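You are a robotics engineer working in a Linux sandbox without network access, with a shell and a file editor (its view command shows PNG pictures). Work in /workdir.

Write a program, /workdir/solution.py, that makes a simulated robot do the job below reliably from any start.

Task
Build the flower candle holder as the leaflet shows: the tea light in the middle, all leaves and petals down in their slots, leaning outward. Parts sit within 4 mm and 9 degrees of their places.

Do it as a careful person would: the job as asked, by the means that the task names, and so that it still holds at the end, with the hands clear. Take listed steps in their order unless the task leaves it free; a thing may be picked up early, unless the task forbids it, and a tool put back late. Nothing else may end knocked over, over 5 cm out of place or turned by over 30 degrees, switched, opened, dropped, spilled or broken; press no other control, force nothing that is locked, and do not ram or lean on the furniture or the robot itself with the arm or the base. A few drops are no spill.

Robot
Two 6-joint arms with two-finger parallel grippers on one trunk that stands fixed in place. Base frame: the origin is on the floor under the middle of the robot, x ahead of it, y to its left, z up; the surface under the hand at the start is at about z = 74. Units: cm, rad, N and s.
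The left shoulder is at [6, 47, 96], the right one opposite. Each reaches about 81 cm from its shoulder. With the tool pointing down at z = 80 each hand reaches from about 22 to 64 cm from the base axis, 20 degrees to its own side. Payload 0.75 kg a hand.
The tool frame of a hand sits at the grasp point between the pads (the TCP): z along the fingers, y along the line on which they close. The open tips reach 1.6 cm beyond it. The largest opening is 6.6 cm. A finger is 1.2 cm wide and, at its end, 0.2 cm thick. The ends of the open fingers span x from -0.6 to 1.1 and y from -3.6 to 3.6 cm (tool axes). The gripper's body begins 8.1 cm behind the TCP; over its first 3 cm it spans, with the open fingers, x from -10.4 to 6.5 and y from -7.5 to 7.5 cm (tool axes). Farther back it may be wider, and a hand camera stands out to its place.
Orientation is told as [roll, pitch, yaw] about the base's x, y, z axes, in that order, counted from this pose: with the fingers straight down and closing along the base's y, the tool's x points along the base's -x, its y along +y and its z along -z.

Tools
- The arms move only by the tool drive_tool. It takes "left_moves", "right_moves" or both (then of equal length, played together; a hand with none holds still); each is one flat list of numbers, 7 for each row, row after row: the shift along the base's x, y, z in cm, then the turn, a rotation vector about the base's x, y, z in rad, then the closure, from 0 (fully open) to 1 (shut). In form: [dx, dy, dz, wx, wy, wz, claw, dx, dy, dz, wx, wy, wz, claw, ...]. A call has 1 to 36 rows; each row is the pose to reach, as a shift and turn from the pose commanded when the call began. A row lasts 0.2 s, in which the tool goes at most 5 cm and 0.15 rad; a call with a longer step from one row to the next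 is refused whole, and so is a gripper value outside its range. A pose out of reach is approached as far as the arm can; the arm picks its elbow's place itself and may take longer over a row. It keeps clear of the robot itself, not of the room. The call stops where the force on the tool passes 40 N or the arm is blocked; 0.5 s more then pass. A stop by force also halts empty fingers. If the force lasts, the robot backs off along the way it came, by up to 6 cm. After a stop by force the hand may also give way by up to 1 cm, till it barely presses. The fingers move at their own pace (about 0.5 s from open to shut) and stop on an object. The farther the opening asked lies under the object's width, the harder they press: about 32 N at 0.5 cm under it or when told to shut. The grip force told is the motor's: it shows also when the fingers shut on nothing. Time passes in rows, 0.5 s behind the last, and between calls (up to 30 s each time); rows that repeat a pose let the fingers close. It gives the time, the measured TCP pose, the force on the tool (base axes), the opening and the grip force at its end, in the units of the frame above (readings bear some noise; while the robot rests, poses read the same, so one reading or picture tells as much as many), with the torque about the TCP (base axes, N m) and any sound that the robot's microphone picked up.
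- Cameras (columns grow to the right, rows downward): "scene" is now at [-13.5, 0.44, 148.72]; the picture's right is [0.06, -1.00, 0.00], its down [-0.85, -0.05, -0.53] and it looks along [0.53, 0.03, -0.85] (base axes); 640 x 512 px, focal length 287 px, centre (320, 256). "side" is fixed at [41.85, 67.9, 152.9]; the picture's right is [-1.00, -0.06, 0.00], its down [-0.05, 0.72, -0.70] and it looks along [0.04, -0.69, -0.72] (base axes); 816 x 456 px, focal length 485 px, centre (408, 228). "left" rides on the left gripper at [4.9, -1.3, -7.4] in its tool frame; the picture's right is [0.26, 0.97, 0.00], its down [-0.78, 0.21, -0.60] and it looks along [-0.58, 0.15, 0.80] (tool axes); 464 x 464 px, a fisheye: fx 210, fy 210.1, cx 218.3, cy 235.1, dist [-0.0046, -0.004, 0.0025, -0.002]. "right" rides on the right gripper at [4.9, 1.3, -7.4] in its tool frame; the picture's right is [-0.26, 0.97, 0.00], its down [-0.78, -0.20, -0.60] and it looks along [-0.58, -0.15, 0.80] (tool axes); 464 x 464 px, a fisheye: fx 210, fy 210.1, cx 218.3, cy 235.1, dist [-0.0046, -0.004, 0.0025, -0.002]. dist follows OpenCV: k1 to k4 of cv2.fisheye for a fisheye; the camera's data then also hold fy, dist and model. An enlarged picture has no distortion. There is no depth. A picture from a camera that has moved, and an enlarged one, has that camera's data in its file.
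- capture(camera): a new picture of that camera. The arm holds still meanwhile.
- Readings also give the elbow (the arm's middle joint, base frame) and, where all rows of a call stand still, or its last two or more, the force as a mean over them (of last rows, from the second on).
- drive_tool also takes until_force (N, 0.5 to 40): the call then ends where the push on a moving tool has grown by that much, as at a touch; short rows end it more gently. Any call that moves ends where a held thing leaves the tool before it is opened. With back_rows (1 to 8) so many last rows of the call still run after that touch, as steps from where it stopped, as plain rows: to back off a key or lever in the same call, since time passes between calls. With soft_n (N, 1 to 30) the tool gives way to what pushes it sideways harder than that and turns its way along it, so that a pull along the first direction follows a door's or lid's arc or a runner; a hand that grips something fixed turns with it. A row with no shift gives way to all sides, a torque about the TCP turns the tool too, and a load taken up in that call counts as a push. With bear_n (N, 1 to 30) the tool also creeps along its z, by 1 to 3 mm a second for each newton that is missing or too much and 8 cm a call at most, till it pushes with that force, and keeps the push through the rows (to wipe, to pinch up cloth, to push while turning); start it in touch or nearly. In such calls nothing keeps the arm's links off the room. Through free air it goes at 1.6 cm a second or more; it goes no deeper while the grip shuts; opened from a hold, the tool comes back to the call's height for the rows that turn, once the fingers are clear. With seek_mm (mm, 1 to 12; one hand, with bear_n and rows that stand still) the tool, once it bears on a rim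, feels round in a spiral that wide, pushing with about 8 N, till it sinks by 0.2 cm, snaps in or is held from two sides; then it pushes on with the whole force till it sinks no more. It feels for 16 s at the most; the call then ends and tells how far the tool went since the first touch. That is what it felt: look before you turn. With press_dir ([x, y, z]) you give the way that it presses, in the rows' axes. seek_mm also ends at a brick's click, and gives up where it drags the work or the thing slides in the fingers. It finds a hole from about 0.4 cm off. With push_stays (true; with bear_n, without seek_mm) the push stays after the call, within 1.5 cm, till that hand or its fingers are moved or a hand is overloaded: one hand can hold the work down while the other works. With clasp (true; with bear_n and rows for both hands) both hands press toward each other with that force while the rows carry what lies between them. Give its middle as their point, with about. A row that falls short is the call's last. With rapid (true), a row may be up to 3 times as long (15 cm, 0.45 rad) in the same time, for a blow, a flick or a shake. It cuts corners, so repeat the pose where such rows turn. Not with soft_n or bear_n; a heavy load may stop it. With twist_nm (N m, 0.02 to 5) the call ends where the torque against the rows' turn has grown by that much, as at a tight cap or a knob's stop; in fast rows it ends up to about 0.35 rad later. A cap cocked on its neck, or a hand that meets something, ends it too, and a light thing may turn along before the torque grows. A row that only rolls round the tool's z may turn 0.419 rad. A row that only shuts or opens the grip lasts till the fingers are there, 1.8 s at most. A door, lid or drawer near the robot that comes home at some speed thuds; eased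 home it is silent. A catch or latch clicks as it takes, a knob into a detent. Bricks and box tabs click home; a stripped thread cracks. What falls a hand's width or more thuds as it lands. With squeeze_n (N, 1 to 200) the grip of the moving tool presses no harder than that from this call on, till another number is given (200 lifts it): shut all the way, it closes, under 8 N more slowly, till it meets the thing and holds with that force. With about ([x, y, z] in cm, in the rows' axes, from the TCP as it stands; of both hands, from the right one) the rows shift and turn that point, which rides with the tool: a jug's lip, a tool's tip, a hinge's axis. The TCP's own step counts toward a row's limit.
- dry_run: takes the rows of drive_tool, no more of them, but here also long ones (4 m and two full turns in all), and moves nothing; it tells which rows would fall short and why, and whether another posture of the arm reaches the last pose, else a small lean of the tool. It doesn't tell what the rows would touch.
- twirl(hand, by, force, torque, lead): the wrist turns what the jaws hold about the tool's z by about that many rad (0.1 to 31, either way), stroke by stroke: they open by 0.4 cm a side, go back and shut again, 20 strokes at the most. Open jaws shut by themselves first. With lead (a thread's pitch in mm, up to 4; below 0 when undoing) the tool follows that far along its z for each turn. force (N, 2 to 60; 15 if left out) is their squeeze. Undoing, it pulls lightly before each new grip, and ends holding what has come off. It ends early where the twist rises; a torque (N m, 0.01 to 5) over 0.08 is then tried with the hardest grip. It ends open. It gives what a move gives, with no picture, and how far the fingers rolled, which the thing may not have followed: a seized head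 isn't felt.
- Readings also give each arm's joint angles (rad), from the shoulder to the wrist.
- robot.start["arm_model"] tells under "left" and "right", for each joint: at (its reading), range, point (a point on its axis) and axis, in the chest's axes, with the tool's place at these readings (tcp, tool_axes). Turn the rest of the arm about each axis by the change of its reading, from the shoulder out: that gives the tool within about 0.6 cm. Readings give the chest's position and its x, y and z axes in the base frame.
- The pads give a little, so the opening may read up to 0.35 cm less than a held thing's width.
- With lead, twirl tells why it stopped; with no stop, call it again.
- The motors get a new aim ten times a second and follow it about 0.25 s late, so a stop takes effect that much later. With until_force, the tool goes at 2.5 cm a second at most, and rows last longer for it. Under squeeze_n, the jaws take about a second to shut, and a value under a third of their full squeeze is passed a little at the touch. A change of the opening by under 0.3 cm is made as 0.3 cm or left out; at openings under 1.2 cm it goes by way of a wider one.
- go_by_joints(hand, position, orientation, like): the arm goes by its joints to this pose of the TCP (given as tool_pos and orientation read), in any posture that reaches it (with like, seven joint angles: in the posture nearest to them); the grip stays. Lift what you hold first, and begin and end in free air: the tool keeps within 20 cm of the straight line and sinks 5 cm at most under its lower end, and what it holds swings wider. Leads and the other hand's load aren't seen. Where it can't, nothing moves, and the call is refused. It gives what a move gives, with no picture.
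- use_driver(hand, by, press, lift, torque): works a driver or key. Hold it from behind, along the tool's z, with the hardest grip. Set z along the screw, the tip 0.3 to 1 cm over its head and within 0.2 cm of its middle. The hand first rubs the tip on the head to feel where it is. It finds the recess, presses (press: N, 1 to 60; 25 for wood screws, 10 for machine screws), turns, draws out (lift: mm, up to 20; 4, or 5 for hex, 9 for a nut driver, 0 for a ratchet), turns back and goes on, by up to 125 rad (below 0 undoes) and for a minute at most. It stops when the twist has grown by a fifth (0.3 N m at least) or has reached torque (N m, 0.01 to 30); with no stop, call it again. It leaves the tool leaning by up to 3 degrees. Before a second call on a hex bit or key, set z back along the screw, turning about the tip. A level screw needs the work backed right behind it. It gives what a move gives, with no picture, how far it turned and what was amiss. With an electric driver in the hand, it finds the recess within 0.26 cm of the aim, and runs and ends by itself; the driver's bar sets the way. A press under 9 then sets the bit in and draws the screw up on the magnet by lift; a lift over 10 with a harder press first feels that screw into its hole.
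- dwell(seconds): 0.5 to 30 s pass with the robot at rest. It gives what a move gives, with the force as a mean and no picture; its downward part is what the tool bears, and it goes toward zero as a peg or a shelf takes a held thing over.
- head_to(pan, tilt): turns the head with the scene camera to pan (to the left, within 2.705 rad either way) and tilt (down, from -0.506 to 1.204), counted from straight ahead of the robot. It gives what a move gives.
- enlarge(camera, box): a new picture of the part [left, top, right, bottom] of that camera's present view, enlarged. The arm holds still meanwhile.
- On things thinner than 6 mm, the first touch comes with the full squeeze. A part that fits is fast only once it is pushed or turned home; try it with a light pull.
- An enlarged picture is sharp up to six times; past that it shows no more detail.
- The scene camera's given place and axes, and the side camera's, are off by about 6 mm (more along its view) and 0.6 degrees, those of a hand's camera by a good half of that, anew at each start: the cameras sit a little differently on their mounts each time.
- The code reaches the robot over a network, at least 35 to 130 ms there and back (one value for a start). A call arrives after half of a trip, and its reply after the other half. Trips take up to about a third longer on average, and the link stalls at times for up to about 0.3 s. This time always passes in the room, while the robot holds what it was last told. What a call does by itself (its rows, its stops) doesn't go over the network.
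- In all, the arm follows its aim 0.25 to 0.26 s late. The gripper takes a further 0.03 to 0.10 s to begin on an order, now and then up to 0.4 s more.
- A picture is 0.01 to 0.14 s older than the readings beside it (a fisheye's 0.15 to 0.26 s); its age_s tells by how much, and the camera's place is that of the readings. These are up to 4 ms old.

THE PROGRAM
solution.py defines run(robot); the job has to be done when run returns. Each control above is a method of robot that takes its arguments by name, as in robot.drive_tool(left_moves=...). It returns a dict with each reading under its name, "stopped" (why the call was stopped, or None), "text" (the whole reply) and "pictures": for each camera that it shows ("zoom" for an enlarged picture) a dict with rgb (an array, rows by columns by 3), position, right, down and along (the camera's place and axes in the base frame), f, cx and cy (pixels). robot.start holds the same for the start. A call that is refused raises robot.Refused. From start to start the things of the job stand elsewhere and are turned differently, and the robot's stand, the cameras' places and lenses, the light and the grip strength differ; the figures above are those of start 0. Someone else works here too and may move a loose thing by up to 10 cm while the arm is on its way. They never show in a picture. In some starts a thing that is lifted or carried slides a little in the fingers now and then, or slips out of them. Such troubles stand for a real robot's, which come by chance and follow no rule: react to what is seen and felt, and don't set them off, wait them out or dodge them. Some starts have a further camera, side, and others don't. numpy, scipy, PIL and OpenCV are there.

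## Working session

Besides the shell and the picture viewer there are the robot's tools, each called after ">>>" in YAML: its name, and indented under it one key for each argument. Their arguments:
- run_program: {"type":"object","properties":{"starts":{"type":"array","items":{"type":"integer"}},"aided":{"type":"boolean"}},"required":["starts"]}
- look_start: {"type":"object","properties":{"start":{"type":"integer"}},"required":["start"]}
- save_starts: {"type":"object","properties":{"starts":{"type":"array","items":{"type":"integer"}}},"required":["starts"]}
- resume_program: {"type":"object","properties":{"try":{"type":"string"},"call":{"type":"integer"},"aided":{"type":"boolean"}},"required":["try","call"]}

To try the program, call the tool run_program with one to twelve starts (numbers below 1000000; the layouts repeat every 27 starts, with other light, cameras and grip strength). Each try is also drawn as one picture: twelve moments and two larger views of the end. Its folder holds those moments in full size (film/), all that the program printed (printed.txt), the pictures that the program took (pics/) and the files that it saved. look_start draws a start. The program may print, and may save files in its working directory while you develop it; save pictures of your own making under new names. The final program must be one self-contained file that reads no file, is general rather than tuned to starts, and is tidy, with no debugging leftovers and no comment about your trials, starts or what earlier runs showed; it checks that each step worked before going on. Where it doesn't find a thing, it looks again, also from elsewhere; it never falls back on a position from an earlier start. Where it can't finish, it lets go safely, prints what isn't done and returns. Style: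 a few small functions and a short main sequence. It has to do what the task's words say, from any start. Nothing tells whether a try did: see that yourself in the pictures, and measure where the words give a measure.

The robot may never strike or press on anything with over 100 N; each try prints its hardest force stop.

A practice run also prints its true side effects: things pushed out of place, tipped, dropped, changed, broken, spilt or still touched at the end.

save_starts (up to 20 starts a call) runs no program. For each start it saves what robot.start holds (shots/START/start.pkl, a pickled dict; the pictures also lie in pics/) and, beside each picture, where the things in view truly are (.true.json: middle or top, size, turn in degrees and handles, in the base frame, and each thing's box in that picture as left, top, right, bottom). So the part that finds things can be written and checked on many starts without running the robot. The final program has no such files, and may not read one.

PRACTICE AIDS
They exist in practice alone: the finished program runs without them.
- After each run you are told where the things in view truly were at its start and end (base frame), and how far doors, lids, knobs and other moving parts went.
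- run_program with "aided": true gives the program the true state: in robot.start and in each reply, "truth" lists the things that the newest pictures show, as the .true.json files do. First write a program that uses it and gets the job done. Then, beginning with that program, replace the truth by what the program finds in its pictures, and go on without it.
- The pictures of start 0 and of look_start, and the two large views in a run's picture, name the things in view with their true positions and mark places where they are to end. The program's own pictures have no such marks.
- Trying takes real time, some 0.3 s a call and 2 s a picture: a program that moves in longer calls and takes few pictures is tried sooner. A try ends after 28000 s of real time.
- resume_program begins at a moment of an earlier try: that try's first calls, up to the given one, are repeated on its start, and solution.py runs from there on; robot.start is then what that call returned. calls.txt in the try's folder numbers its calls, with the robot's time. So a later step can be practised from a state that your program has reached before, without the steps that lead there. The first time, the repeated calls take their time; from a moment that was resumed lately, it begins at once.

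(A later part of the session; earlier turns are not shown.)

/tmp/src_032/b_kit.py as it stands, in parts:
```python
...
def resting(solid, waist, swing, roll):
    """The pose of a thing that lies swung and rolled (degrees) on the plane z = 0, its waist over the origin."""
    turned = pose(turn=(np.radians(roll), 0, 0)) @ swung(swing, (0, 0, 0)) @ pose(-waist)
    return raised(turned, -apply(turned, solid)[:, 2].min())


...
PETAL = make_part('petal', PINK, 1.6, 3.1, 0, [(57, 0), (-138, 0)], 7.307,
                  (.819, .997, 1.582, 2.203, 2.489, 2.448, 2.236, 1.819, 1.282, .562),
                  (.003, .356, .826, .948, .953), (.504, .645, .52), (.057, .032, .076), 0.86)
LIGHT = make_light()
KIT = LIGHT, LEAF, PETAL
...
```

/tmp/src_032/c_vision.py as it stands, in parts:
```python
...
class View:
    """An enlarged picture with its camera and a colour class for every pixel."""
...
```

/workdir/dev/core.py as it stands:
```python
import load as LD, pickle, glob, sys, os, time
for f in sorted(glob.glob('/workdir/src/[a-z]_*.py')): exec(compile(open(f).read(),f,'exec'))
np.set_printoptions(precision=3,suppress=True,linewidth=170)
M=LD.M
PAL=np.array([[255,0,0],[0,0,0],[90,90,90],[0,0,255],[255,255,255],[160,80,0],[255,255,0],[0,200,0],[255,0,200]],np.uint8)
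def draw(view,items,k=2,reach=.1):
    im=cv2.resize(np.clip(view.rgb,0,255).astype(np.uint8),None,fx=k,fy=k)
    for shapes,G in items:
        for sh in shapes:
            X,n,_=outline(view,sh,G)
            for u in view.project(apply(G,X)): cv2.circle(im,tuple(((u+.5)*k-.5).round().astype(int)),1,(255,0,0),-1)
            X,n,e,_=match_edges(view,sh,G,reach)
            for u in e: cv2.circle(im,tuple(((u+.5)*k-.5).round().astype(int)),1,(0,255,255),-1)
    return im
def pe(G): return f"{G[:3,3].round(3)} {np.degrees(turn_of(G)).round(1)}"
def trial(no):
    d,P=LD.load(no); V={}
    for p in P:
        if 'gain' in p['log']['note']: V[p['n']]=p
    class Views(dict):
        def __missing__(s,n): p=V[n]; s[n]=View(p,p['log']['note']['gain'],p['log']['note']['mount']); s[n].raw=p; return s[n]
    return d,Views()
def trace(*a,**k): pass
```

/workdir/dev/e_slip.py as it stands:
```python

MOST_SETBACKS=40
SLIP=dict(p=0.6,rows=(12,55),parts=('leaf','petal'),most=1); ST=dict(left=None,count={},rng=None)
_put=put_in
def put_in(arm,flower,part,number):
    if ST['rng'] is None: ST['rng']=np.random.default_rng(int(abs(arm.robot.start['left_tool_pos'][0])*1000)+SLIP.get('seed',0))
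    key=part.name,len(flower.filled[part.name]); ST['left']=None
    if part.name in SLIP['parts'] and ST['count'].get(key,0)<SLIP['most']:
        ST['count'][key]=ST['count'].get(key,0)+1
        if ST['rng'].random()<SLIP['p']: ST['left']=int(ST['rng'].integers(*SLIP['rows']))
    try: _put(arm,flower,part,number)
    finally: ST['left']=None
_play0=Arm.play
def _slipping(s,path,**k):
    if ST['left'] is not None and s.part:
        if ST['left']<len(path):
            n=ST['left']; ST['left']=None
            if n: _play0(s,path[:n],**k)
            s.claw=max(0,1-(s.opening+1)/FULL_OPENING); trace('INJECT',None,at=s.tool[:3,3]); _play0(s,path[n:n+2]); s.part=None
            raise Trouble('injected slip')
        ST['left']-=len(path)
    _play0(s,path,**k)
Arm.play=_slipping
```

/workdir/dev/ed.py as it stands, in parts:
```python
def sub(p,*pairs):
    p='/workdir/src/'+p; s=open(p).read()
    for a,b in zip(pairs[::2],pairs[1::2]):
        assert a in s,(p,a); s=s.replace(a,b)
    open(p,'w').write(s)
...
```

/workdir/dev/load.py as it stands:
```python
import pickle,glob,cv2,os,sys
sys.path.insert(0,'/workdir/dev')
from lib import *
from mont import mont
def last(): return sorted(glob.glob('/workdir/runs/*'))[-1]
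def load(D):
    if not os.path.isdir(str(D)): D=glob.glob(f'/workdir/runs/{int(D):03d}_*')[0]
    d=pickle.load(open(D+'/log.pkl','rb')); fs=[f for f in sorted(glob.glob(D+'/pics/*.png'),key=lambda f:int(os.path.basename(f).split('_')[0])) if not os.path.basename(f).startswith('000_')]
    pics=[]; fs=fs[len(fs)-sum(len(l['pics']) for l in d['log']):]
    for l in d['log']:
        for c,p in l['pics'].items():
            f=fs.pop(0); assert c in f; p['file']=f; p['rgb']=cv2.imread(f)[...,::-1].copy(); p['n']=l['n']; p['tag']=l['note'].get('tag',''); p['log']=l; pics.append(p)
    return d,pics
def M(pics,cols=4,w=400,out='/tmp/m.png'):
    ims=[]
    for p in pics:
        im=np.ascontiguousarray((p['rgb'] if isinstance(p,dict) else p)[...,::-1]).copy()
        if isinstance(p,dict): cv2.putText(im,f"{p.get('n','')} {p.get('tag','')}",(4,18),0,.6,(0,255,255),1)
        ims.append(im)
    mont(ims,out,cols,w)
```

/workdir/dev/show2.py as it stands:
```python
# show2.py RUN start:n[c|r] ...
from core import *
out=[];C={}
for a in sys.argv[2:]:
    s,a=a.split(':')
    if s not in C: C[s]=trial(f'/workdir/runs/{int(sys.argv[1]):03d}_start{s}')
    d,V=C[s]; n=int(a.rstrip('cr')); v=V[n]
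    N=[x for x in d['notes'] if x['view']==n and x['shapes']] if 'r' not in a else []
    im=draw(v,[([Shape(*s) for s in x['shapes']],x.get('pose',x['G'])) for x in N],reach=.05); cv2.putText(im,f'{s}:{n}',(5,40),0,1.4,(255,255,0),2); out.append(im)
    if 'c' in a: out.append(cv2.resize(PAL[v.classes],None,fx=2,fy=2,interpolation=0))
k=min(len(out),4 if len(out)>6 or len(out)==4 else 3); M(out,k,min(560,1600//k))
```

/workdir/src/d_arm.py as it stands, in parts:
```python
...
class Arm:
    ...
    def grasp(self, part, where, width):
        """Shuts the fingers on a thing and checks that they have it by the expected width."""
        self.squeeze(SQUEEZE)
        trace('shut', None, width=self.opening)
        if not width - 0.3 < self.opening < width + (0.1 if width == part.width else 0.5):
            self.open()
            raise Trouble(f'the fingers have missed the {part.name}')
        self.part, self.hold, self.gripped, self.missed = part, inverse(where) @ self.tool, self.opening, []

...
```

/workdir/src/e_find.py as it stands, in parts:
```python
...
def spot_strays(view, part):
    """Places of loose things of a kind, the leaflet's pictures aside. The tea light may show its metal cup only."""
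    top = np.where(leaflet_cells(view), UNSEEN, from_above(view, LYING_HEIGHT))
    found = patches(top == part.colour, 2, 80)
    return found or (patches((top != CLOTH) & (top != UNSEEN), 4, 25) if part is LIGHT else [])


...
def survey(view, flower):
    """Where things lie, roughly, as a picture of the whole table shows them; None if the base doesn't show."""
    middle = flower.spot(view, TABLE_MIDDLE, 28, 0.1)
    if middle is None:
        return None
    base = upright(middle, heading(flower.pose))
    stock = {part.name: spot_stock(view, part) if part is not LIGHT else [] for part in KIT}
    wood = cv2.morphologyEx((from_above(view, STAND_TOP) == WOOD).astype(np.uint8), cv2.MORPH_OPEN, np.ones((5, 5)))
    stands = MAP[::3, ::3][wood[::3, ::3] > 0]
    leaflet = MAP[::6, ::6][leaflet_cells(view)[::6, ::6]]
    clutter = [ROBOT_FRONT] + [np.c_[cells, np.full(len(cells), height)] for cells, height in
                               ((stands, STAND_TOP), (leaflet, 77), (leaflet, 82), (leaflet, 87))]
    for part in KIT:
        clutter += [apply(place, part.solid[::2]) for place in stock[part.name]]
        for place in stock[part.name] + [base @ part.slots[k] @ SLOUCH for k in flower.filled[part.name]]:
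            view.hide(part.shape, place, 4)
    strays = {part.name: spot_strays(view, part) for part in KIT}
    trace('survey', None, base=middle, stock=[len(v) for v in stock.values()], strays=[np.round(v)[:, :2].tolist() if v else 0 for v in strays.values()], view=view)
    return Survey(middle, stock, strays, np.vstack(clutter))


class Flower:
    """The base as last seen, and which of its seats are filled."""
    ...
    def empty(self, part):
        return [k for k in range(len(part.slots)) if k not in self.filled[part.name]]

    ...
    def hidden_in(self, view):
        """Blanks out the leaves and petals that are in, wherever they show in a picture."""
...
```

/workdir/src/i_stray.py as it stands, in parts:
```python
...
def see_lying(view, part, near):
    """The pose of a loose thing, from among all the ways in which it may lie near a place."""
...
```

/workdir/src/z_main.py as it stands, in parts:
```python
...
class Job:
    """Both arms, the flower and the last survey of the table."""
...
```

```bash
cd /workdir/dev; awk '$1>=470 && $1<=512 || $1>=686 && $1<=800' ../runs/033_start14/trace.txt | cut -c1-200
```

```text
473 survey  base=[31.    2.25 76.4 ] stock=[0, 0, 2] strays=[0, 0, [[27.0, -4.0]]]
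477   flower [32.09  2.39 76.55] [0.6 1.2 7.6] share=0.78 moved=[-0.59 -0.74 -0.29]
477 lying [26.3  -5.8  74.58] [-20.1  28.4  62.2] share=0.88 tilt=33.04 roll=-1.78 low=73.40
477 =====  part=petal* cost=21.61 number=None ready=False hand=right
477 fetch 
482   flower [32.39  2.45 76.47] [0.7 1.9 8. ] share=0.64 moved=[ 0.31  0.06 -0.07]
482 loose [26.57 -5.47 74.64] [-19.3  34.3  60.8] share=0.76 moved=[0.27 0.33 0.06]
482 plan  cost=18.37 hand=right width=1.60 lean=-5.00 slope=19.65 roll=12.00 flip=False crowd=12.74
484   flower [32.58  2.42 76.38] [0.5 1.6 8.2] share=0.48 moved=[ 0.19 -0.04 -0.09]
484 loose [26.68 -5.58 74.87] [-21.1  34.8  59. ] share=0.74 moved=[ 0.1  -0.11  0.23]
486   flower [33.78  2.25 77.31] [0.4 0.8 8. ] share=0.33 moved=[ 1.39 -0.2   0.84]
486 loose [26.68 -5.62 74.9 ] [-20.   36.4  60.9] share=0.72 moved=[-0.   -0.04  0.04]
487 TROUBLE  why=right arm stopped: stopped in row 4 (right hand): the force on the tool passed its limit a
493 survey  base=[31.25  2.5  76.4 ] stock=[0, 0, 2] strays=[0, 0, [[28.0, -4.0]]]
497   flower [32.27  2.75 76.44] [ 0.6  1.2 10.3] share=0.80 moved=[-0.13  0.3  -0.03]
497 lying [26.37 -5.61 74.86] [-20.3  33.5  59.9] share=0.84 tilt=37.37 roll=-0.09 low=73.74
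497 =====  part=petal* cost=29.17 number=None ready=True hand=right
497 fetch 
502   flower [32.7   2.73 76.39] [ 0.6  2.  10.7] share=0.63 moved=[ 0.43 -0.02 -0.05]
502 loose [26.82 -5.3  74.66] [-19.5  35.1  59.6] share=0.80 moved=[ 0.45  0.31 -0.2 ]
502 plan  cost=20.92 hand=right width=1.60 lean=-5.00 slope=19.02 roll=12.00 flip=False crowd=9.95
504   flower [32.9   2.99 76.26] [ 0.8  1.5 11.1] share=0.50 moved=[ 0.21  0.26 -0.13]
504 loose [26.74 -5.68 75.29] [-21.9  39.   61.2] share=0.85 moved=[-0.08 -0.38  0.64]
506   flower [33.25  3.46 77.51] [-0.3  0.3 11.1] share=0.69 moved=[0.34 0.48 1.26]
506 loose [26.78 -5.62 75.35] [-22.8  38.2  59.3] share=0.74 moved=[0.04 0.06 0.05]
508   flower [33.08  4.03 77.44] [-0.5  0.2 11.1] share=0.59 moved=[-0.17  0.57 -0.07]
508 loose [26.79 -5.53 75.21] [-21.6  37.3  58.1] share=0.72 moved=[ 0.01  0.09 -0.14]
510   flower [33.16  4.45 77.31] [-0.6  0.1 11.2] share=0.29 moved=[ 0.08  0.42 -0.13]
510 loose [26.86 -5.42 74.93] [-20.1  35.6  58.4] share=0.55 moved=[ 0.07  0.11 -0.28]
510 grip [-0.05  0.02 -0.78] [0.4 2.3 0.8]
511 shut  width=1.56
511 out  shift=[-2.   -3.46  0.  ] cost=0.69 straight=2.91
692 survey  base=[31.    2.75 76.4 ] stock=[0, 0, 0] strays=[[[22.0, -1.0], [25.0, 5.0], [29.0, -1.0]], 0, [[23.0, -1.0]]]
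696   flower [31.94  2.95 76.3 ] [-0.5 -2.3 16.8] share=0.84 moved=[ 0.09 -0.43 -0.14]
696 lying [24.46  2.49 75.49] [  31.2 -129.7   63.8] share=0.72 tilt=120.17 roll=-35.93 low=73.14
696 =====  part=petal* cost=96.80 number=None ready=False hand=left
696 fetch 
702   flower [31.89  3.23 76.19] [ 0.4 -2.8 16. ] share=0.58 moved=[-0.05  0.29 -0.11]
702 loose [23.25  3.66 76.68] [  35.6 -127.8   66.3] share=0.11 moved=[-1.21  1.17  1.18]
702 TROUBLE  why=the petal is not where it was
708 survey  base=[31.    2.75 76.4 ] stock=[0, 0, 0] strays=[[[22.0, -1.0], [25.0, 5.0], [29.0, -2.0]], 0, [[22.0, -2.0]]]
712   flower [31.97  2.9  76.36] [-0.8 -2.4 16.8] share=0.87 moved=[ 0.08 -0.33  0.17]
712 lying [22.96 -0.33 76.6 ] [ -9.4   1.1 -21.3] share=0.73 tilt=9.46 roll=-9.44 low=75.21
712 =====  part=petal* cost=8.01 number=3 ready=False hand=left
717   flower [31.87  2.18 76.69] [-1.5 -1.9 15.3] share=0.73 moved=[-0.1  -0.72  0.33]
717 loose [20.1  -1.65 77.63] [-12.3   1.6 -20.1] share=0.14 moved=[-2.86 -1.31  1.03]
717 TROUBLE  why=the petal is not where it was
723 survey  base=[31.    2.75 76.4 ] stock=[0, 0, 0] strays=[[[22.0, -1.0], [25.0, 5.0], [29.0, -1.0]], 0, [[22.0, -2.0]]]
728   flower [31.98  2.89 76.34] [ 0.1 -1.7 16.7] share=0.91 moved=[ 0.11  0.71 -0.35]
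728 lying [24.13 -0.31 76.27] [ -1.2  -5.1 -66.8] share=0.29 tilt=4.89 roll=1.72 low=74.95
732   flower [31.99  2.68 76.62] [-0.9 -2.4 15.9] share=0.72 moved=[ 0.01 -0.21  0.28]
732 lying [23.83 -1.36 73.96] [  8.  -20.9 130.6] share=0.78 tilt=17.80 roll=-12.48 low=72.55
732 =====  part=petal* cost=26.05 number=3 ready=False hand=right
739   flower [32.05  2.41 76.32] [ 0.2  2.8 10.3] share=0.75 moved=[ 0.06 -0.27 -0.3 ]
739 loose [24.14 -1.28 72.02] [  8.  -20.2 129.9] share=0.29 moved=[ 0.31  0.08 -1.94]
739 TROUBLE  why=the petal is not where it was
745 survey  base=[31.    2.75 76.4 ] stock=[0, 0, 0] strays=[[[22.0, -1.0], [25.0, 6.0], [29.0, -1.0]], 0, [[23.0, -1.0]]]
750   flower [32.    2.86 76.39] [ 0.3 -2.  16.7] share=0.93 moved=[-0.05  0.45  0.07]
750 lying [27.1   0.37 76.3 ] [  68.1   15.  -132.7] share=0.17 tilt=53.40 roll=3.62 low=75.38
754   flower [32.03  2.7  76.61] [-0.8 -2.5 16. ] share=0.73 moved=[ 0.04 -0.16  0.22]
754 lying [24.13 -2.27 72.5 ] [  7.7 -14.2 127.5] share=0.70 tilt=13.00 roll=-7.54 low=71.12
754 =====  part=petal* cost=35.17 number=3 ready=False hand=right
761   flower [32.15  2.53 76.36] [-0.1  2.4 10.6] share=0.67 moved=[ 0.12 -0.18 -0.25]
761 loose [24.13 -1.38 72.14] [  6.4 -16.6 128. ] share=0.32 moved=[-0.    0.9  -0.36]
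761 TROUBLE  why=the petal is not where it was
767 survey  base=[31.    2.75 76.4 ] stock=[0, 0, 0] strays=[[[22.0, -1.0], [25.0, 5.0], [29.0, -1.0]], 0, [[23.0, -1.0]]]
772   flower [31.97  2.81 76.34] [ 0.  -1.9 16.7] share=0.90 moved=[-0.18  0.28 -0.02]
772 lying [24.31 -0.46 76.42] [ -2.9  -4.  -69.3] share=0.13 tilt=4.58 roll=-0.09 low=75.11
776   flower [32.02  2.66 76.63] [-0.9 -2.4 15.9] share=0.71 moved=[ 0.04 -0.15  0.29]
776 lying [24.23 -0.67 74.53] [  5.2 -30.9 135.8] share=0.82 tilt=24.36 roll=-20.84 low=73.08
776 =====  part=petal* cost=28.70 number=None ready=False hand=right
779 fetch 
783   flower [32.04  2.39 76.23] [-0.7  3.2 10.2] share=0.66 moved=[ 0.02 -0.27 -0.4 ]
783 loose [22.59  0.87 75.08] [ 49.  -44.1 118. ] share=0.80 moved=[-1.65  1.54  0.55]
783 plan  cost=29.59 hand=right width=5.00 lean=-69.00 slope=40.01 roll=8.00 flip=True crowd=26.43
785   flower [32.16  2.57 76.18] [-0.7  3.9 11. ] share=0.73 moved=[ 0.12  0.18 -0.04]
785 loose [23.04  1.   75.23] [ 52.7 -43.9 114.7] share=0.71 moved=[0.45 0.14 0.14]
787   flower [32.19  2.69 76.09] [-0.4  3.5 10.5] share=0.68 moved=[ 0.03  0.13 -0.09]
787 loose [22.98  1.08 74.66] [ 52.4 -40.4 117.3] share=0.66 moved=[-0.05  0.08 -0.57]
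789   flower [32.14  2.68 76.08] [-0.4  3.4 10.3] share=0.68 moved=[-0.04 -0.02 -0.02]
789 loose [23.16  1.23 75.04] [ 52.4 -40.5 117.7] share=0.67 moved=[0.18 0.15 0.38]
791   flower [32.18  2.69 76.06] [-0.4  3.4 10. ] share=0.65 moved=[ 0.04  0.02 -0.01]
791 loose [23.34  1.35 75.06] [ 51.1 -41.9 118.3] share=0.70 moved=[0.18 0.12 0.01]
791 grip [ 0.1   0.35 -0.35] [0.4 0.8 0.6]
792 shut  width=1.84
793 TROUBLE  why=the fingers have missed the petal
799 survey  base=[29.25  1.75 76.4 ] stock=[0, 0, 0] strays=[[[23.0, 5.0], [25.0, -2.0]], 0, [[23.0, -2.0]]]
```

View /tmp/m.png

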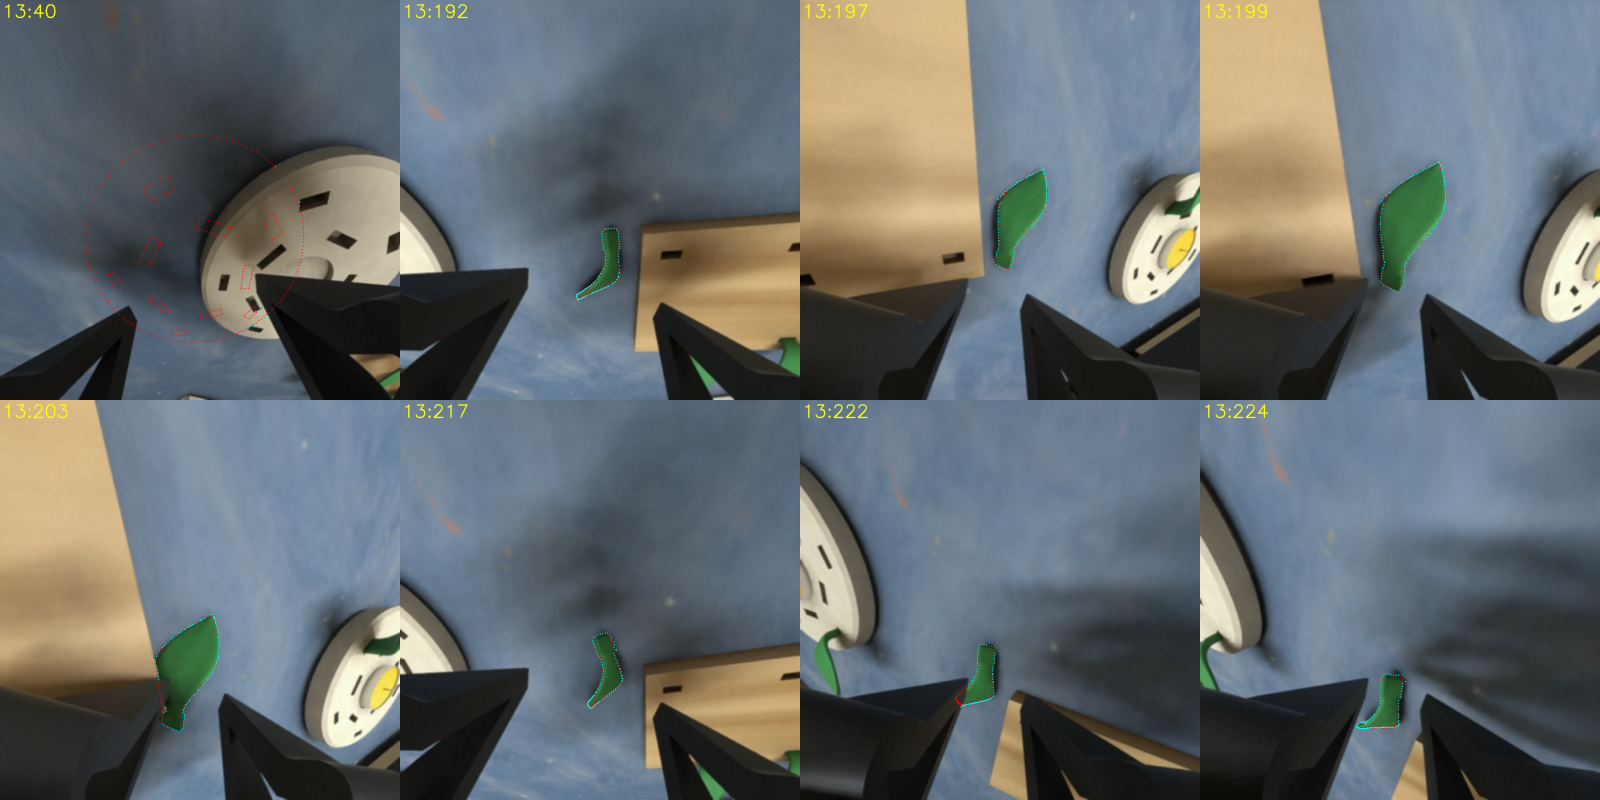

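```bash
cd /workdir/dev; python show2.py 33 14:477 14:486 14:696 14:712 14:732 14:776 14:783 14:791 13:747 13:752 13:760 13:806 2>&1 | tail -3; awk '$1>=747 && $1<=832' ../runs/033_start13/trace.txt | grep -E "grip|shut|plan"| cut -c1-200
```

```text
752 plan  cost=10.66 hand=left width=5.00 lean=-13.00 slope=32.94 roll=8.00 flip=True crowd=9.15
760 grip [0.11 0.07 0.03] [ 0.2  0.1 -0.1]
761 shut  width=4.63
777 plan  cost=13.85 hand=left width=5.00 lean=-5.00 slope=24.91 roll=8.00 flip=False crowd=12.95
783 grip [-0.14  0.01  0.04] [ 0.  -0.4 -0. ]
784 shut  width=4.68
800 plan  cost=6.91 hand=left width=5.00 lean=-13.00 slope=32.55 roll=8.00 flip=True crowd=0.00
806 grip [-0.05 -0.01 -0.01] [ 0.5  0.1 -0.4]
807 shut  width=4.65
823 plan  cost=13.04 hand=left width=5.00 lean=-18.03 slope=41.02 roll=11.77 flip=False crowd=3.79
829 grip [ 0.08 -0.15  0.1 ] [ 0.2 -0.  -0.2]
830 shut  width=4.62
```

View /tmp/m.png

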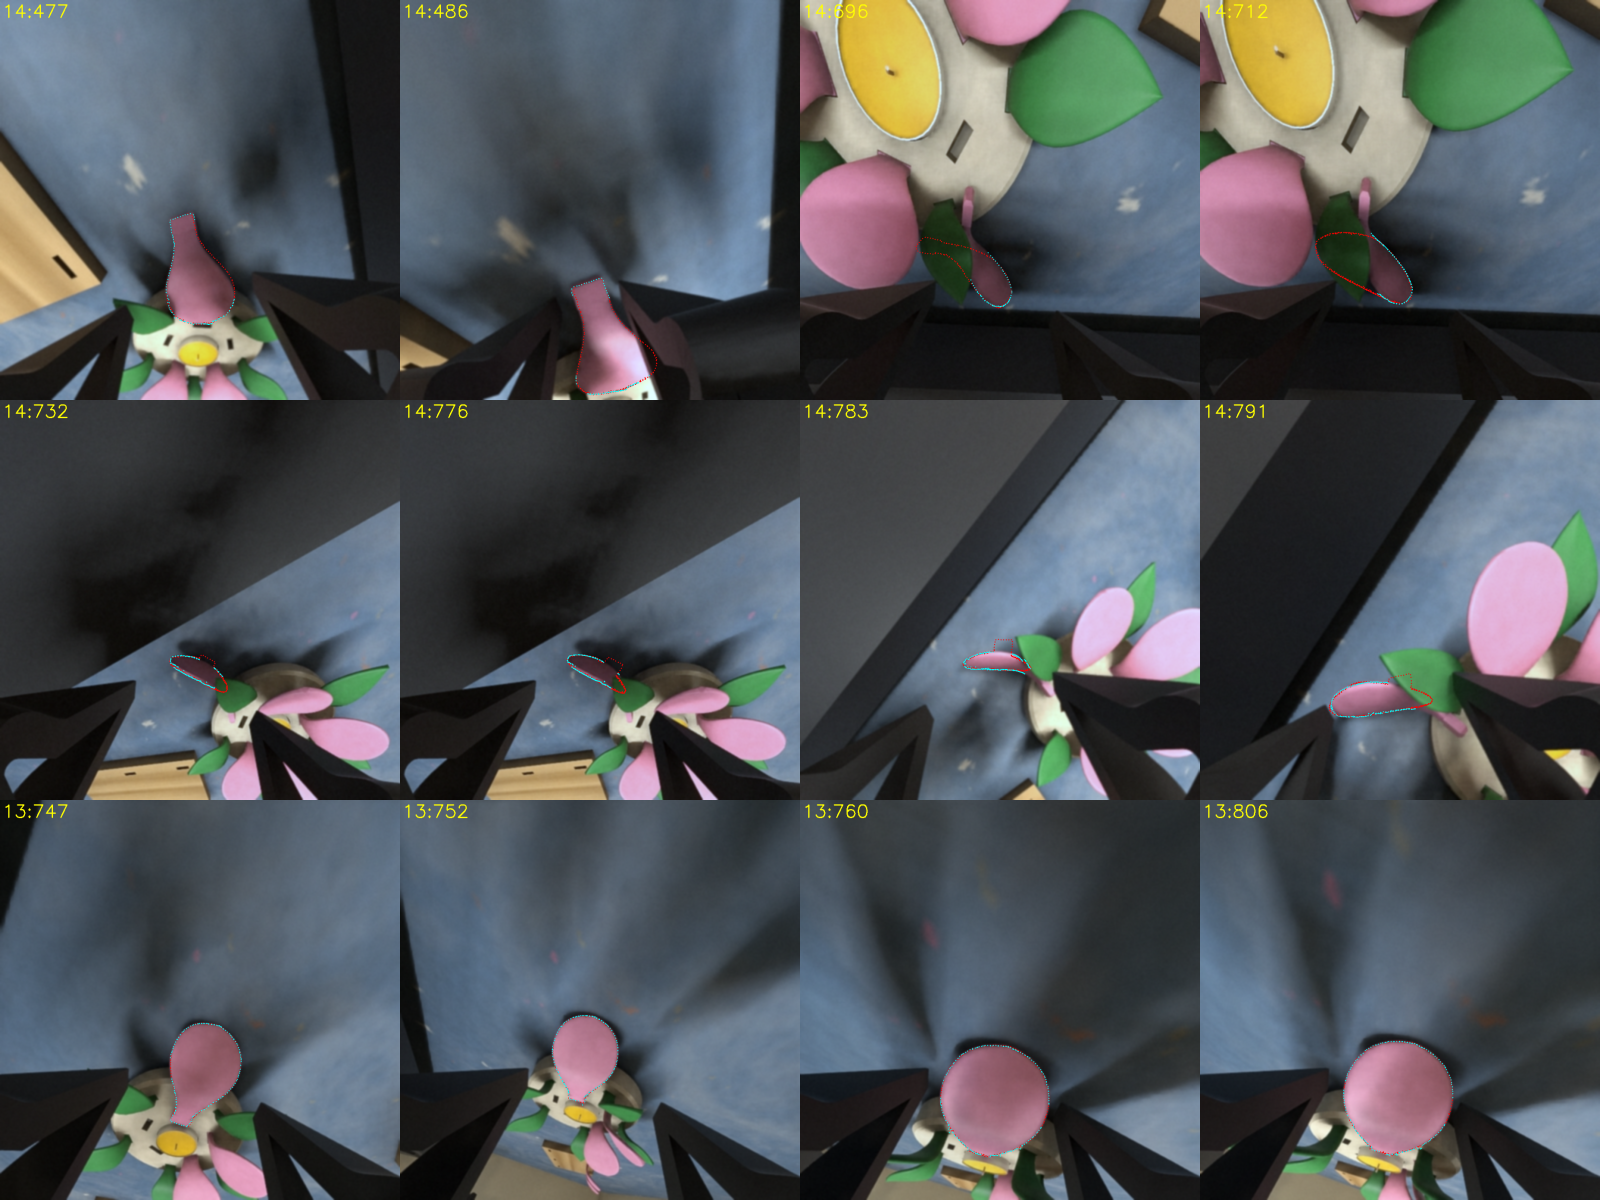

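```bash
cd /workdir/dev; cat tly2.py; cat > t.py <<'E'
from core import *
d,V=trial('/workdir/runs/033_start14')
def trace(tag,G=None,view=None,shapes=None,**k):
    if tag=='lying': print(tag,pe(G),{a:round(float(b),2) for a,b in k.items()}); OUT.append(draw(view,[(shapes,G)],reach=.05))
import core; core.trace=trace
OUT=[]
for extra in ([],[(57,60),(57,-60),(57,100),(57,-100)]):
  P=PETAL._replace(rests=PETAL.rests+[resting(PETAL.solid,PETAL.waist,*e) for e in extra])
  for n in (696,728,732,772):
    fl=Flower(); N=[x for x in d['notes'] if x['n']==n and x['tag']=='  flower'][0]; fl.pose=N['G']
    fl.filled={'tea light':{0},'leaf':set(range(5)),'petal':{0,1,2,4}}
    v=View(V[n].raw,V[n].raw['log']['note']['gain'],V[n].raw['log']['note']['mount'])
    fl.hidden_in(v); t=time.time()
    try: see_lying(v,P,np.array([23,-1,75.4]))
    except Trouble: pass
    print(time.time()-t)
M(OUT,4,400)
E
python t.py
```

```text
from core import *
d,V=trial('/workdir/runs/031_start2'); fl=Flower()
fl.pose=[n for n in d['notes'] if n['tag']=='  track' and n['n']<527][-1]['pose']
nums=[(n['part'],n['number']) for n in d['notes'] if n['tag']=='=====' and n['n']<500]; print(nums)
fl.filled={'tea light':{0},'leaf':set(range(5)),'petal':{nums[6][1],nums[7][1],nums[-1][1]}}
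def trace(tag,G=None,**k): print(tag,pe(G@pose(PETAL.waist)),{a:round(float(b),2) for a,b in k.items() if a in('share','tilt','low')})
import core; core.trace=trace; out=[]
for n in (537,541,546,556,560,565):
    t=time.time(); v=fl.hidden_in(V[n]); out.append(PAL[v.classes])
    try: see_lying(v,PETAL,np.array([44,-9,75.4]))
    except Trouble: pass
    print(time.time()-t)
M(out,3,400)
core.trace=lambda *a,**k:0
w=see_lying(V[541],PETAL,np.array([44,-9,75.4])); out=[]
for n in (537,546):
    v=V[n]; print(v.camera[:3,3],v.depth(apply(w,PETAL.waist)),v.project(apply(w,PETAL.waist)),v.project([44,-9,75.4]),v.classes.shape,v.focal)
    s=slide_onto(v,PETAL.shape,w,3); f,sh=fit([v],[PETAL.shape],s,(10,10,10,2,2,2),(.8,.6,.4,.3,.2,.1,.05),PETAL.waist); print(pe(f@pose(PETAL.waist)),sh)
    out+=[draw(v,[([PETAL.shape],w)]),draw(v,[([PETAL.shape],f)])]
M(out,4,400)
lying [26.626  1.603 75.441] [  37.4  -14.1 -115.1] {'share': 0.84, 'tilt': 33.32, 'roll': 25.34, 'low': 74.02}
3.3034110069274902
lying [23.197 -0.464 76.371] [  1.2   0.9 -66.8] {'share': 0.3, 'tilt': 1.42, 'roll': 0.5, 'low': 75.06}
3.4284746646881104
lying [24.289 -0.851 74.112] [  5.3 -30.1 135.2] {'share': 0.77, 'tilt': 23.81, 'roll': -20.22, 'low': 72.66}
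3.157341718673706
lying [26.031  0.339 76.036] [  23.3 -136.     9.1] {'share': 0.06, 'tilt': 137.68, 'roll': -0.03, 'low': 74.14}
3.3772451877593994
lying [26.912  0.163 76.443] [ 72.2 -84.5 -69.2] {'share': 0.75, 'tilt': 101.12, 'roll': 78.88, 'low': 73.2}
6.938565969467163
lying [27.018 -0.225 77.646] [ 75.2 -85.2 -59. ] {'share': 0.32, 'tilt': 105.83, 'roll': 73.36, 'low': 74.29}
6.937626361846924
lying [27.068 -0.129 77.427] [ 77.5 -85.6 -71.5] {'share': 0.91, 'tilt': 103.96, 'roll': 75.34, 'low': 73.81}
6.831107139587402
lying [27.109 -0.415 77.954] [ 72.9 -74.5 -63.1] {'share': 0.21, 'tilt': 96.78, 'roll': 82.73, 'low': 75.09}
7.118220090866089
```

View /tmp/m.png

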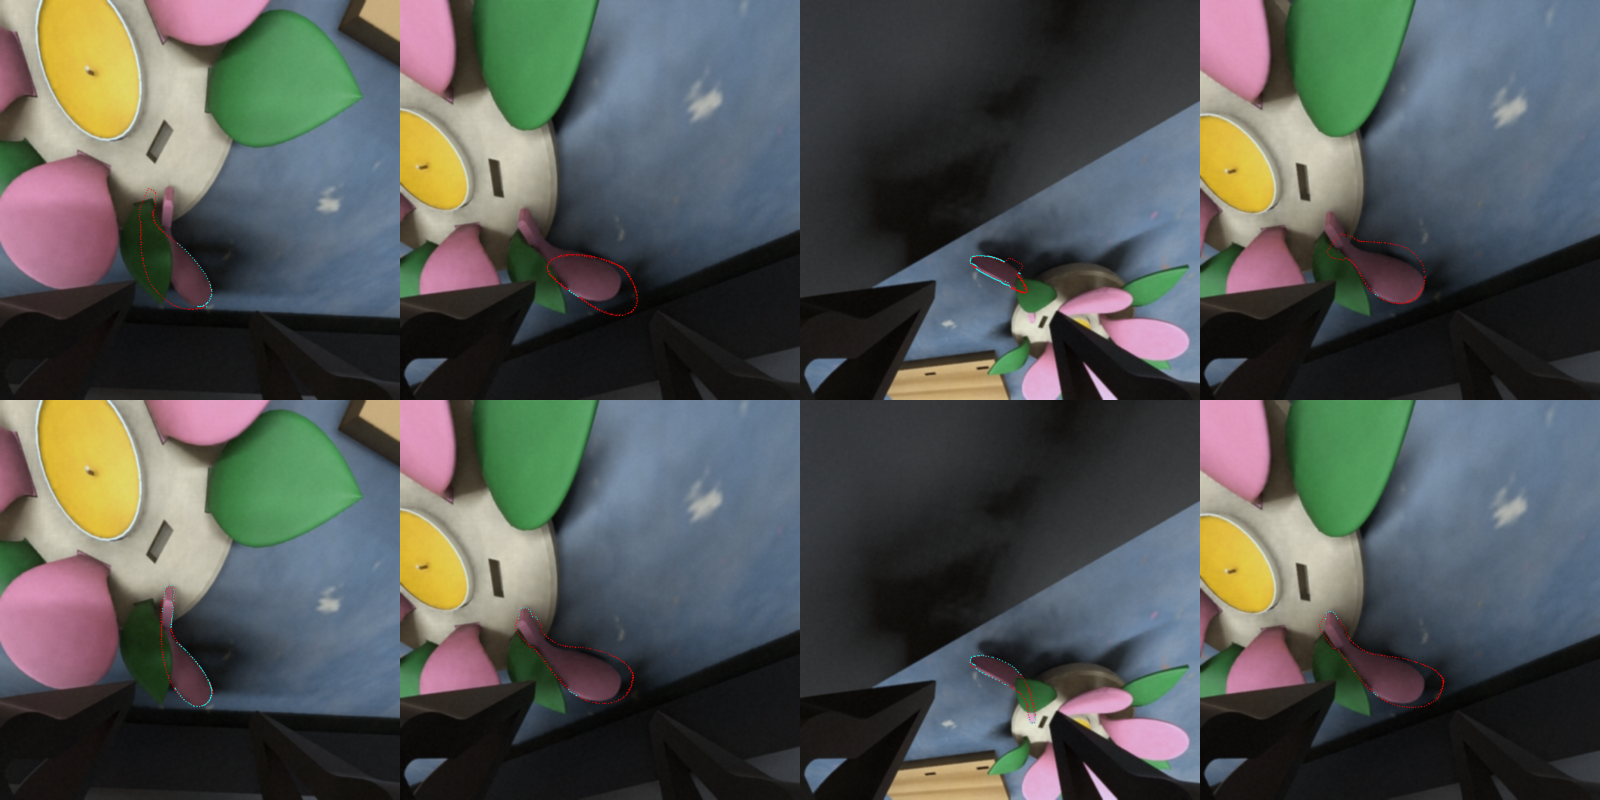

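```bash
cd /workdir/dev; cp -r ../src /tmp/src_033; cat > _e.py <<'E'
from ed import *
sub('d_arm.py',"if not width - 0.3 < self.opening","if not width - 0.5 < self.opening")
sub('e_find.py',"strays = {part.name: spot_strays(view, part) for part in KIT}","strays = {part.name: spot_strays(view, part) if flower.empty(part) else [] for part in KIT}")
E
python _e.py
cat > e_light.py <<'E'

SLIP.update(p=1.0,rows=(3,45),parts=('tea light',),most=7)
_step=Job.step
def _step_light(s):
    if not s.flower.empty(LIGHT): s.done=True; return
    _step(s)
Job.step=_step_light
MOST_SETBACKS=14
E
sh mk.sh e_slip.py e_light.py; python show2.py 23 5:241 2>&1 | tail -1; grep -n -E "^2[2-9][0-9] " ../runs/023_start5/trace.txt | cut -c1-160 | head -30
```

```text
KeyError: 241
89:221 stand [ 66.64 -31.92  76.09] [ 0.3  2.8 32.5] share=0.67 moved=[ 0.2  -0.32  0.17]
90:223 stand [ 66.58 -31.71  76.09] [ 1.   2.8 30.9] share=0.75 moved=[-0.06  0.21  0.  ]
91:223 grip [-0.01 -0.06 -0.08] [-0.1  0.3 -1.7]
92:224 shut  width=4.82
93:226 lift  rise=2.15 width=4.82
94:227 jam 
95:228 lift  rise=2.85 width=4.82
96:229 jam 
97:232 lift  rise=2.00 width=4.80
98:240 survey  base=[50.   -1.25 76.4 ] light=None stock=[0, 0]
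99:241 truth  truth=[{'name': 'flower base', 'centre': [48.9, -2.0, 75.2], 'size': [12.6, 12.6, 2.4], 'yaw': -107.0, 'tilt': 0, 'foot_top_z': [74.0, 76.4]}, {'n
```

>>> run_program:
  starts: [4,6,11]
  aided: true

```text
start 4: the program ran to its end; ended at 840 s after 366 calls; force stops 0; side effects: none; picture: runs/034_start4/film.png
truly, at the start (base frame, cm): flower base middle [54.3, -2.0, 75.2], turned -95.0 degrees; yellow tea light middle [44.5, 9.7, 74.7], turned -121.0 degrees; clay leaf middle [37.5, 34.4, 77.0], turned -79.0 degrees; clay leaf middle [38.9, 26.5, 77.0], turned -79.0 degrees; clay leaf middle [40.4, 18.7, 77.0], turned -79.0 degrees; clay leaf middle [47.0, 32.1, 77.0], turned -79.0 degrees; clay leaf middle [48.5, 24.3, 77.0], turned -79.0 degrees; clay petal middle [49.8, -18.1, 77.8], turned -87.0 degrees; clay petal middle [50.2, -26.1, 77.9], turned -87.0 degrees; clay petal middle [50.5, -34.1, 77.8], turned -87.0 degrees; clay petal middle [59.0, -21.7, 77.8], turned -87.0 degrees; clay petal middle [59.3, -29.7, 77.8], turned -87.0 degrees; leaf stand middle [41.1, 26.9, 74.9], turned -79.0 degrees; petal stand middle [52.5, -26.0, 74.9], turned -87.0 degrees
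truly, at the end (base frame, cm): flower base middle [34.8, 0.2, 75.2], turned -96.0 degrees; yellow tea light middle [51.1, 53.9, 74.7], turned -129.0 degrees; clay leaf middle [37.5, 34.4, 77.0], turned -79.0 degrees; clay leaf middle [38.9, 26.5, 77.0], turned -79.0 degrees; clay leaf middle [40.4, 18.7, 77.0], turned -79.0 degrees; clay leaf middle [47.0, 32.1, 77.0], turned -79.0 degrees; clay leaf middle [48.5, 24.3, 77.0], turned -79.0 degrees; clay petal middle [49.8, -18.1, 77.8], turned -87.0 degrees; clay petal middle [50.2, -26.1, 77.9], turned -87.0 degrees; clay petal middle [50.5, -34.1, 77.8], turned -87.0 degrees; clay petal middle [59.0, -21.7, 77.8], turned -87.0 degrees; clay petal middle [59.3, -29.7, 77.8], turned -87.0 degrees; leaf stand middle [41.1, 26.9, 74.9], turned -79.0 degrees; petal stand middle [52.5, -26.0, 74.9], turned -87.0 degrees
Not finished. Empty seats: {'tea light': 1, 'leaf': 5, 'petal': 5}
calls 366 pictures 76 clock [840.0] cpu 68

start 6: the program ran to its end; ended at 874 s after 392 calls; force stops 0; side effects: none; picture: runs/034_start6/film.png
truly, at the start (base frame, cm): flower base middle [46.9, 0.6, 75.2], turned -102.0 degrees; yellow tea light middle [47.4, 13.0, 74.7], turned -81.0 degrees; clay leaf middle [48.3, 36.8, 77.0], turned -104.0 degrees; clay leaf middle [46.4, 29.0, 77.0], turned -104.0 degrees; clay leaf middle [44.5, 21.2, 77.0], turned -104.0 degrees; clay leaf middle [56.1, 30.8, 77.0], turned -104.0 degrees; clay leaf middle [54.2, 23.0, 77.0], turned -104.0 degrees; clay petal middle [55.3, -19.7, 77.8], turned -90.0 degrees; clay petal middle [55.2, -27.7, 77.9], turned -90.0 degrees; clay petal middle [55.2, -35.7, 77.8], turned -90.0 degrees; clay petal middle [64.3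, -23.8, 77.8], turned -90.0 degrees; clay petal middle [64.2, -31.8, 77.8], turned -90.0 degrees; leaf stand middle [48.6, 28.5, 74.9], turned -104.0 degrees; leaflet middle [78.5, 23.2, 87.3], turned -97.0 degrees
truly, at the end (base frame, cm): flower base middle [33.5, 1.2, 75.2], turned -97.0 degrees; yellow tea light middle [40.0, 6.0, 75.9], turned -52.0 degrees; clay leaf middle [48.3, 36.8, 77.0], turned -104.0 degrees; clay leaf middle [46.4, 29.0, 77.0], turned -104.0 degrees; clay leaf middle [44.5, 21.2, 77.0], turned -104.0 degrees; clay leaf middle [56.1, 30.8, 77.0], turned -104.0 degrees; clay leaf middle [54.2, 23.0, 77.0], turned -104.0 degrees; clay petal middle [55.3, -19.7, 77.8], turned -90.0 degrees; clay petal middle [55.2, -27.7, 77.9], turned -90.0 degrees; clay petal middle [55.2, -35.7, 77.8], turned -90.0 degrees; clay petal middle [64.3, -23.8, 77.8], turned -90.0 degrees; clay petal middle [64.2, -31.8, 77.8], turned -90.0 degrees; leaf stand middle [48.6, 28.5, 74.9], turned -104.0 degrees; petal stand middle [57.6, -27.7, 74.9], turned -90.0 degrees
252 !! ['right hand out of reach, approached as far as the arm can'] None
256 !! ['right hand out of reach, approached as far as the arm can'] None
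279 !! ['right hand out of reach, approached as far as the arm can'] None
283 !! ['right hand out of reach, approached as far as the arm can'] None
Not finished. Empty seats: {'tea light': 1, 'leaf': 5, 'petal': 5}
calls 392 pictures 85 clock [874.4] cpu 60

start 11: the program ran to its end; ended at 480 s after 303 calls; force stops 0; side effects: none; picture: runs/034_start11/film.png
truly, at the start (base frame, cm): flower base middle [49.1, 0.1, 75.2], turned -84.0 degrees; yellow tea light middle [43.3, 11.4, 74.7], turned -96.0 degrees; clay leaf middle [42.3, 35.2, 77.0], turned -100.0 degrees; clay leaf middle [40.9, 27.3, 77.0], turned -100.0 degrees; clay leaf middle [39.5, 19.5, 77.0], turned -100.0 degrees; clay leaf middle [50.5, 29.7, 77.0], turned -100.0 degrees; clay leaf middle [49.1, 21.9, 77.0], turned -100.0 degrees; clay petal middle [51.0, -20.6, 77.8], turned -60.0 degrees; clay petal middle [55.0, -27.5, 77.9], turned -60.0 degrees; clay petal middle [59.1, -34.4, 77.8], turned -60.0 degrees; clay petal middle [60.8, -19.5, 77.8], turned -60.0 degrees; clay petal middle [64.8, -26.4, 77.8], turned -60.0 degrees; leaf stand middle [43.1, 27.0, 74.9], turned -100.0 degrees; leaflet middle [69.1, 18.1, 87.3], turned -95.0 degrees; petal stand middle [57.1, -26.3, 74.9], turned -60.0 degrees
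truly, at the end (base frame, cm): flower base middle [34.0, 1.7, 75.2], turned -84.0 degrees; yellow tea light middle [34.0, 1.6, 76.4], turned -84.0 degrees; clay leaf middle [42.3, 35.2, 77.0], turned -100.0 degrees; clay leaf middle [40.9, 27.3, 77.0], turned -100.0 degrees; clay leaf middle [39.5, 19.5, 77.0], turned -100.0 degrees; clay leaf middle [50.5, 29.7, 77.0], turned -100.0 degrees; clay leaf middle [49.1, 21.9, 77.0], turned -100.0 degrees; clay petal middle [51.0, -20.6, 77.8], turned -60.0 degrees; clay petal middle [55.0, -27.5, 77.9], turned -60.0 degrees; clay petal middle [59.1, -34.4, 77.8], turned -60.0 degrees; clay petal middle [60.8, -19.5, 77.8], turned -60.0 degrees; clay petal middle [64.8, -26.4, 77.8], turned -60.0 degrees; leaf stand middle [43.1, 27.0, 74.9], turned -100.0 degrees; petal stand middle [57.1, -26.3, 74.9], turned -60.0 degrees
calls 303 pictures 83 clock [479.9] cpu 23
```

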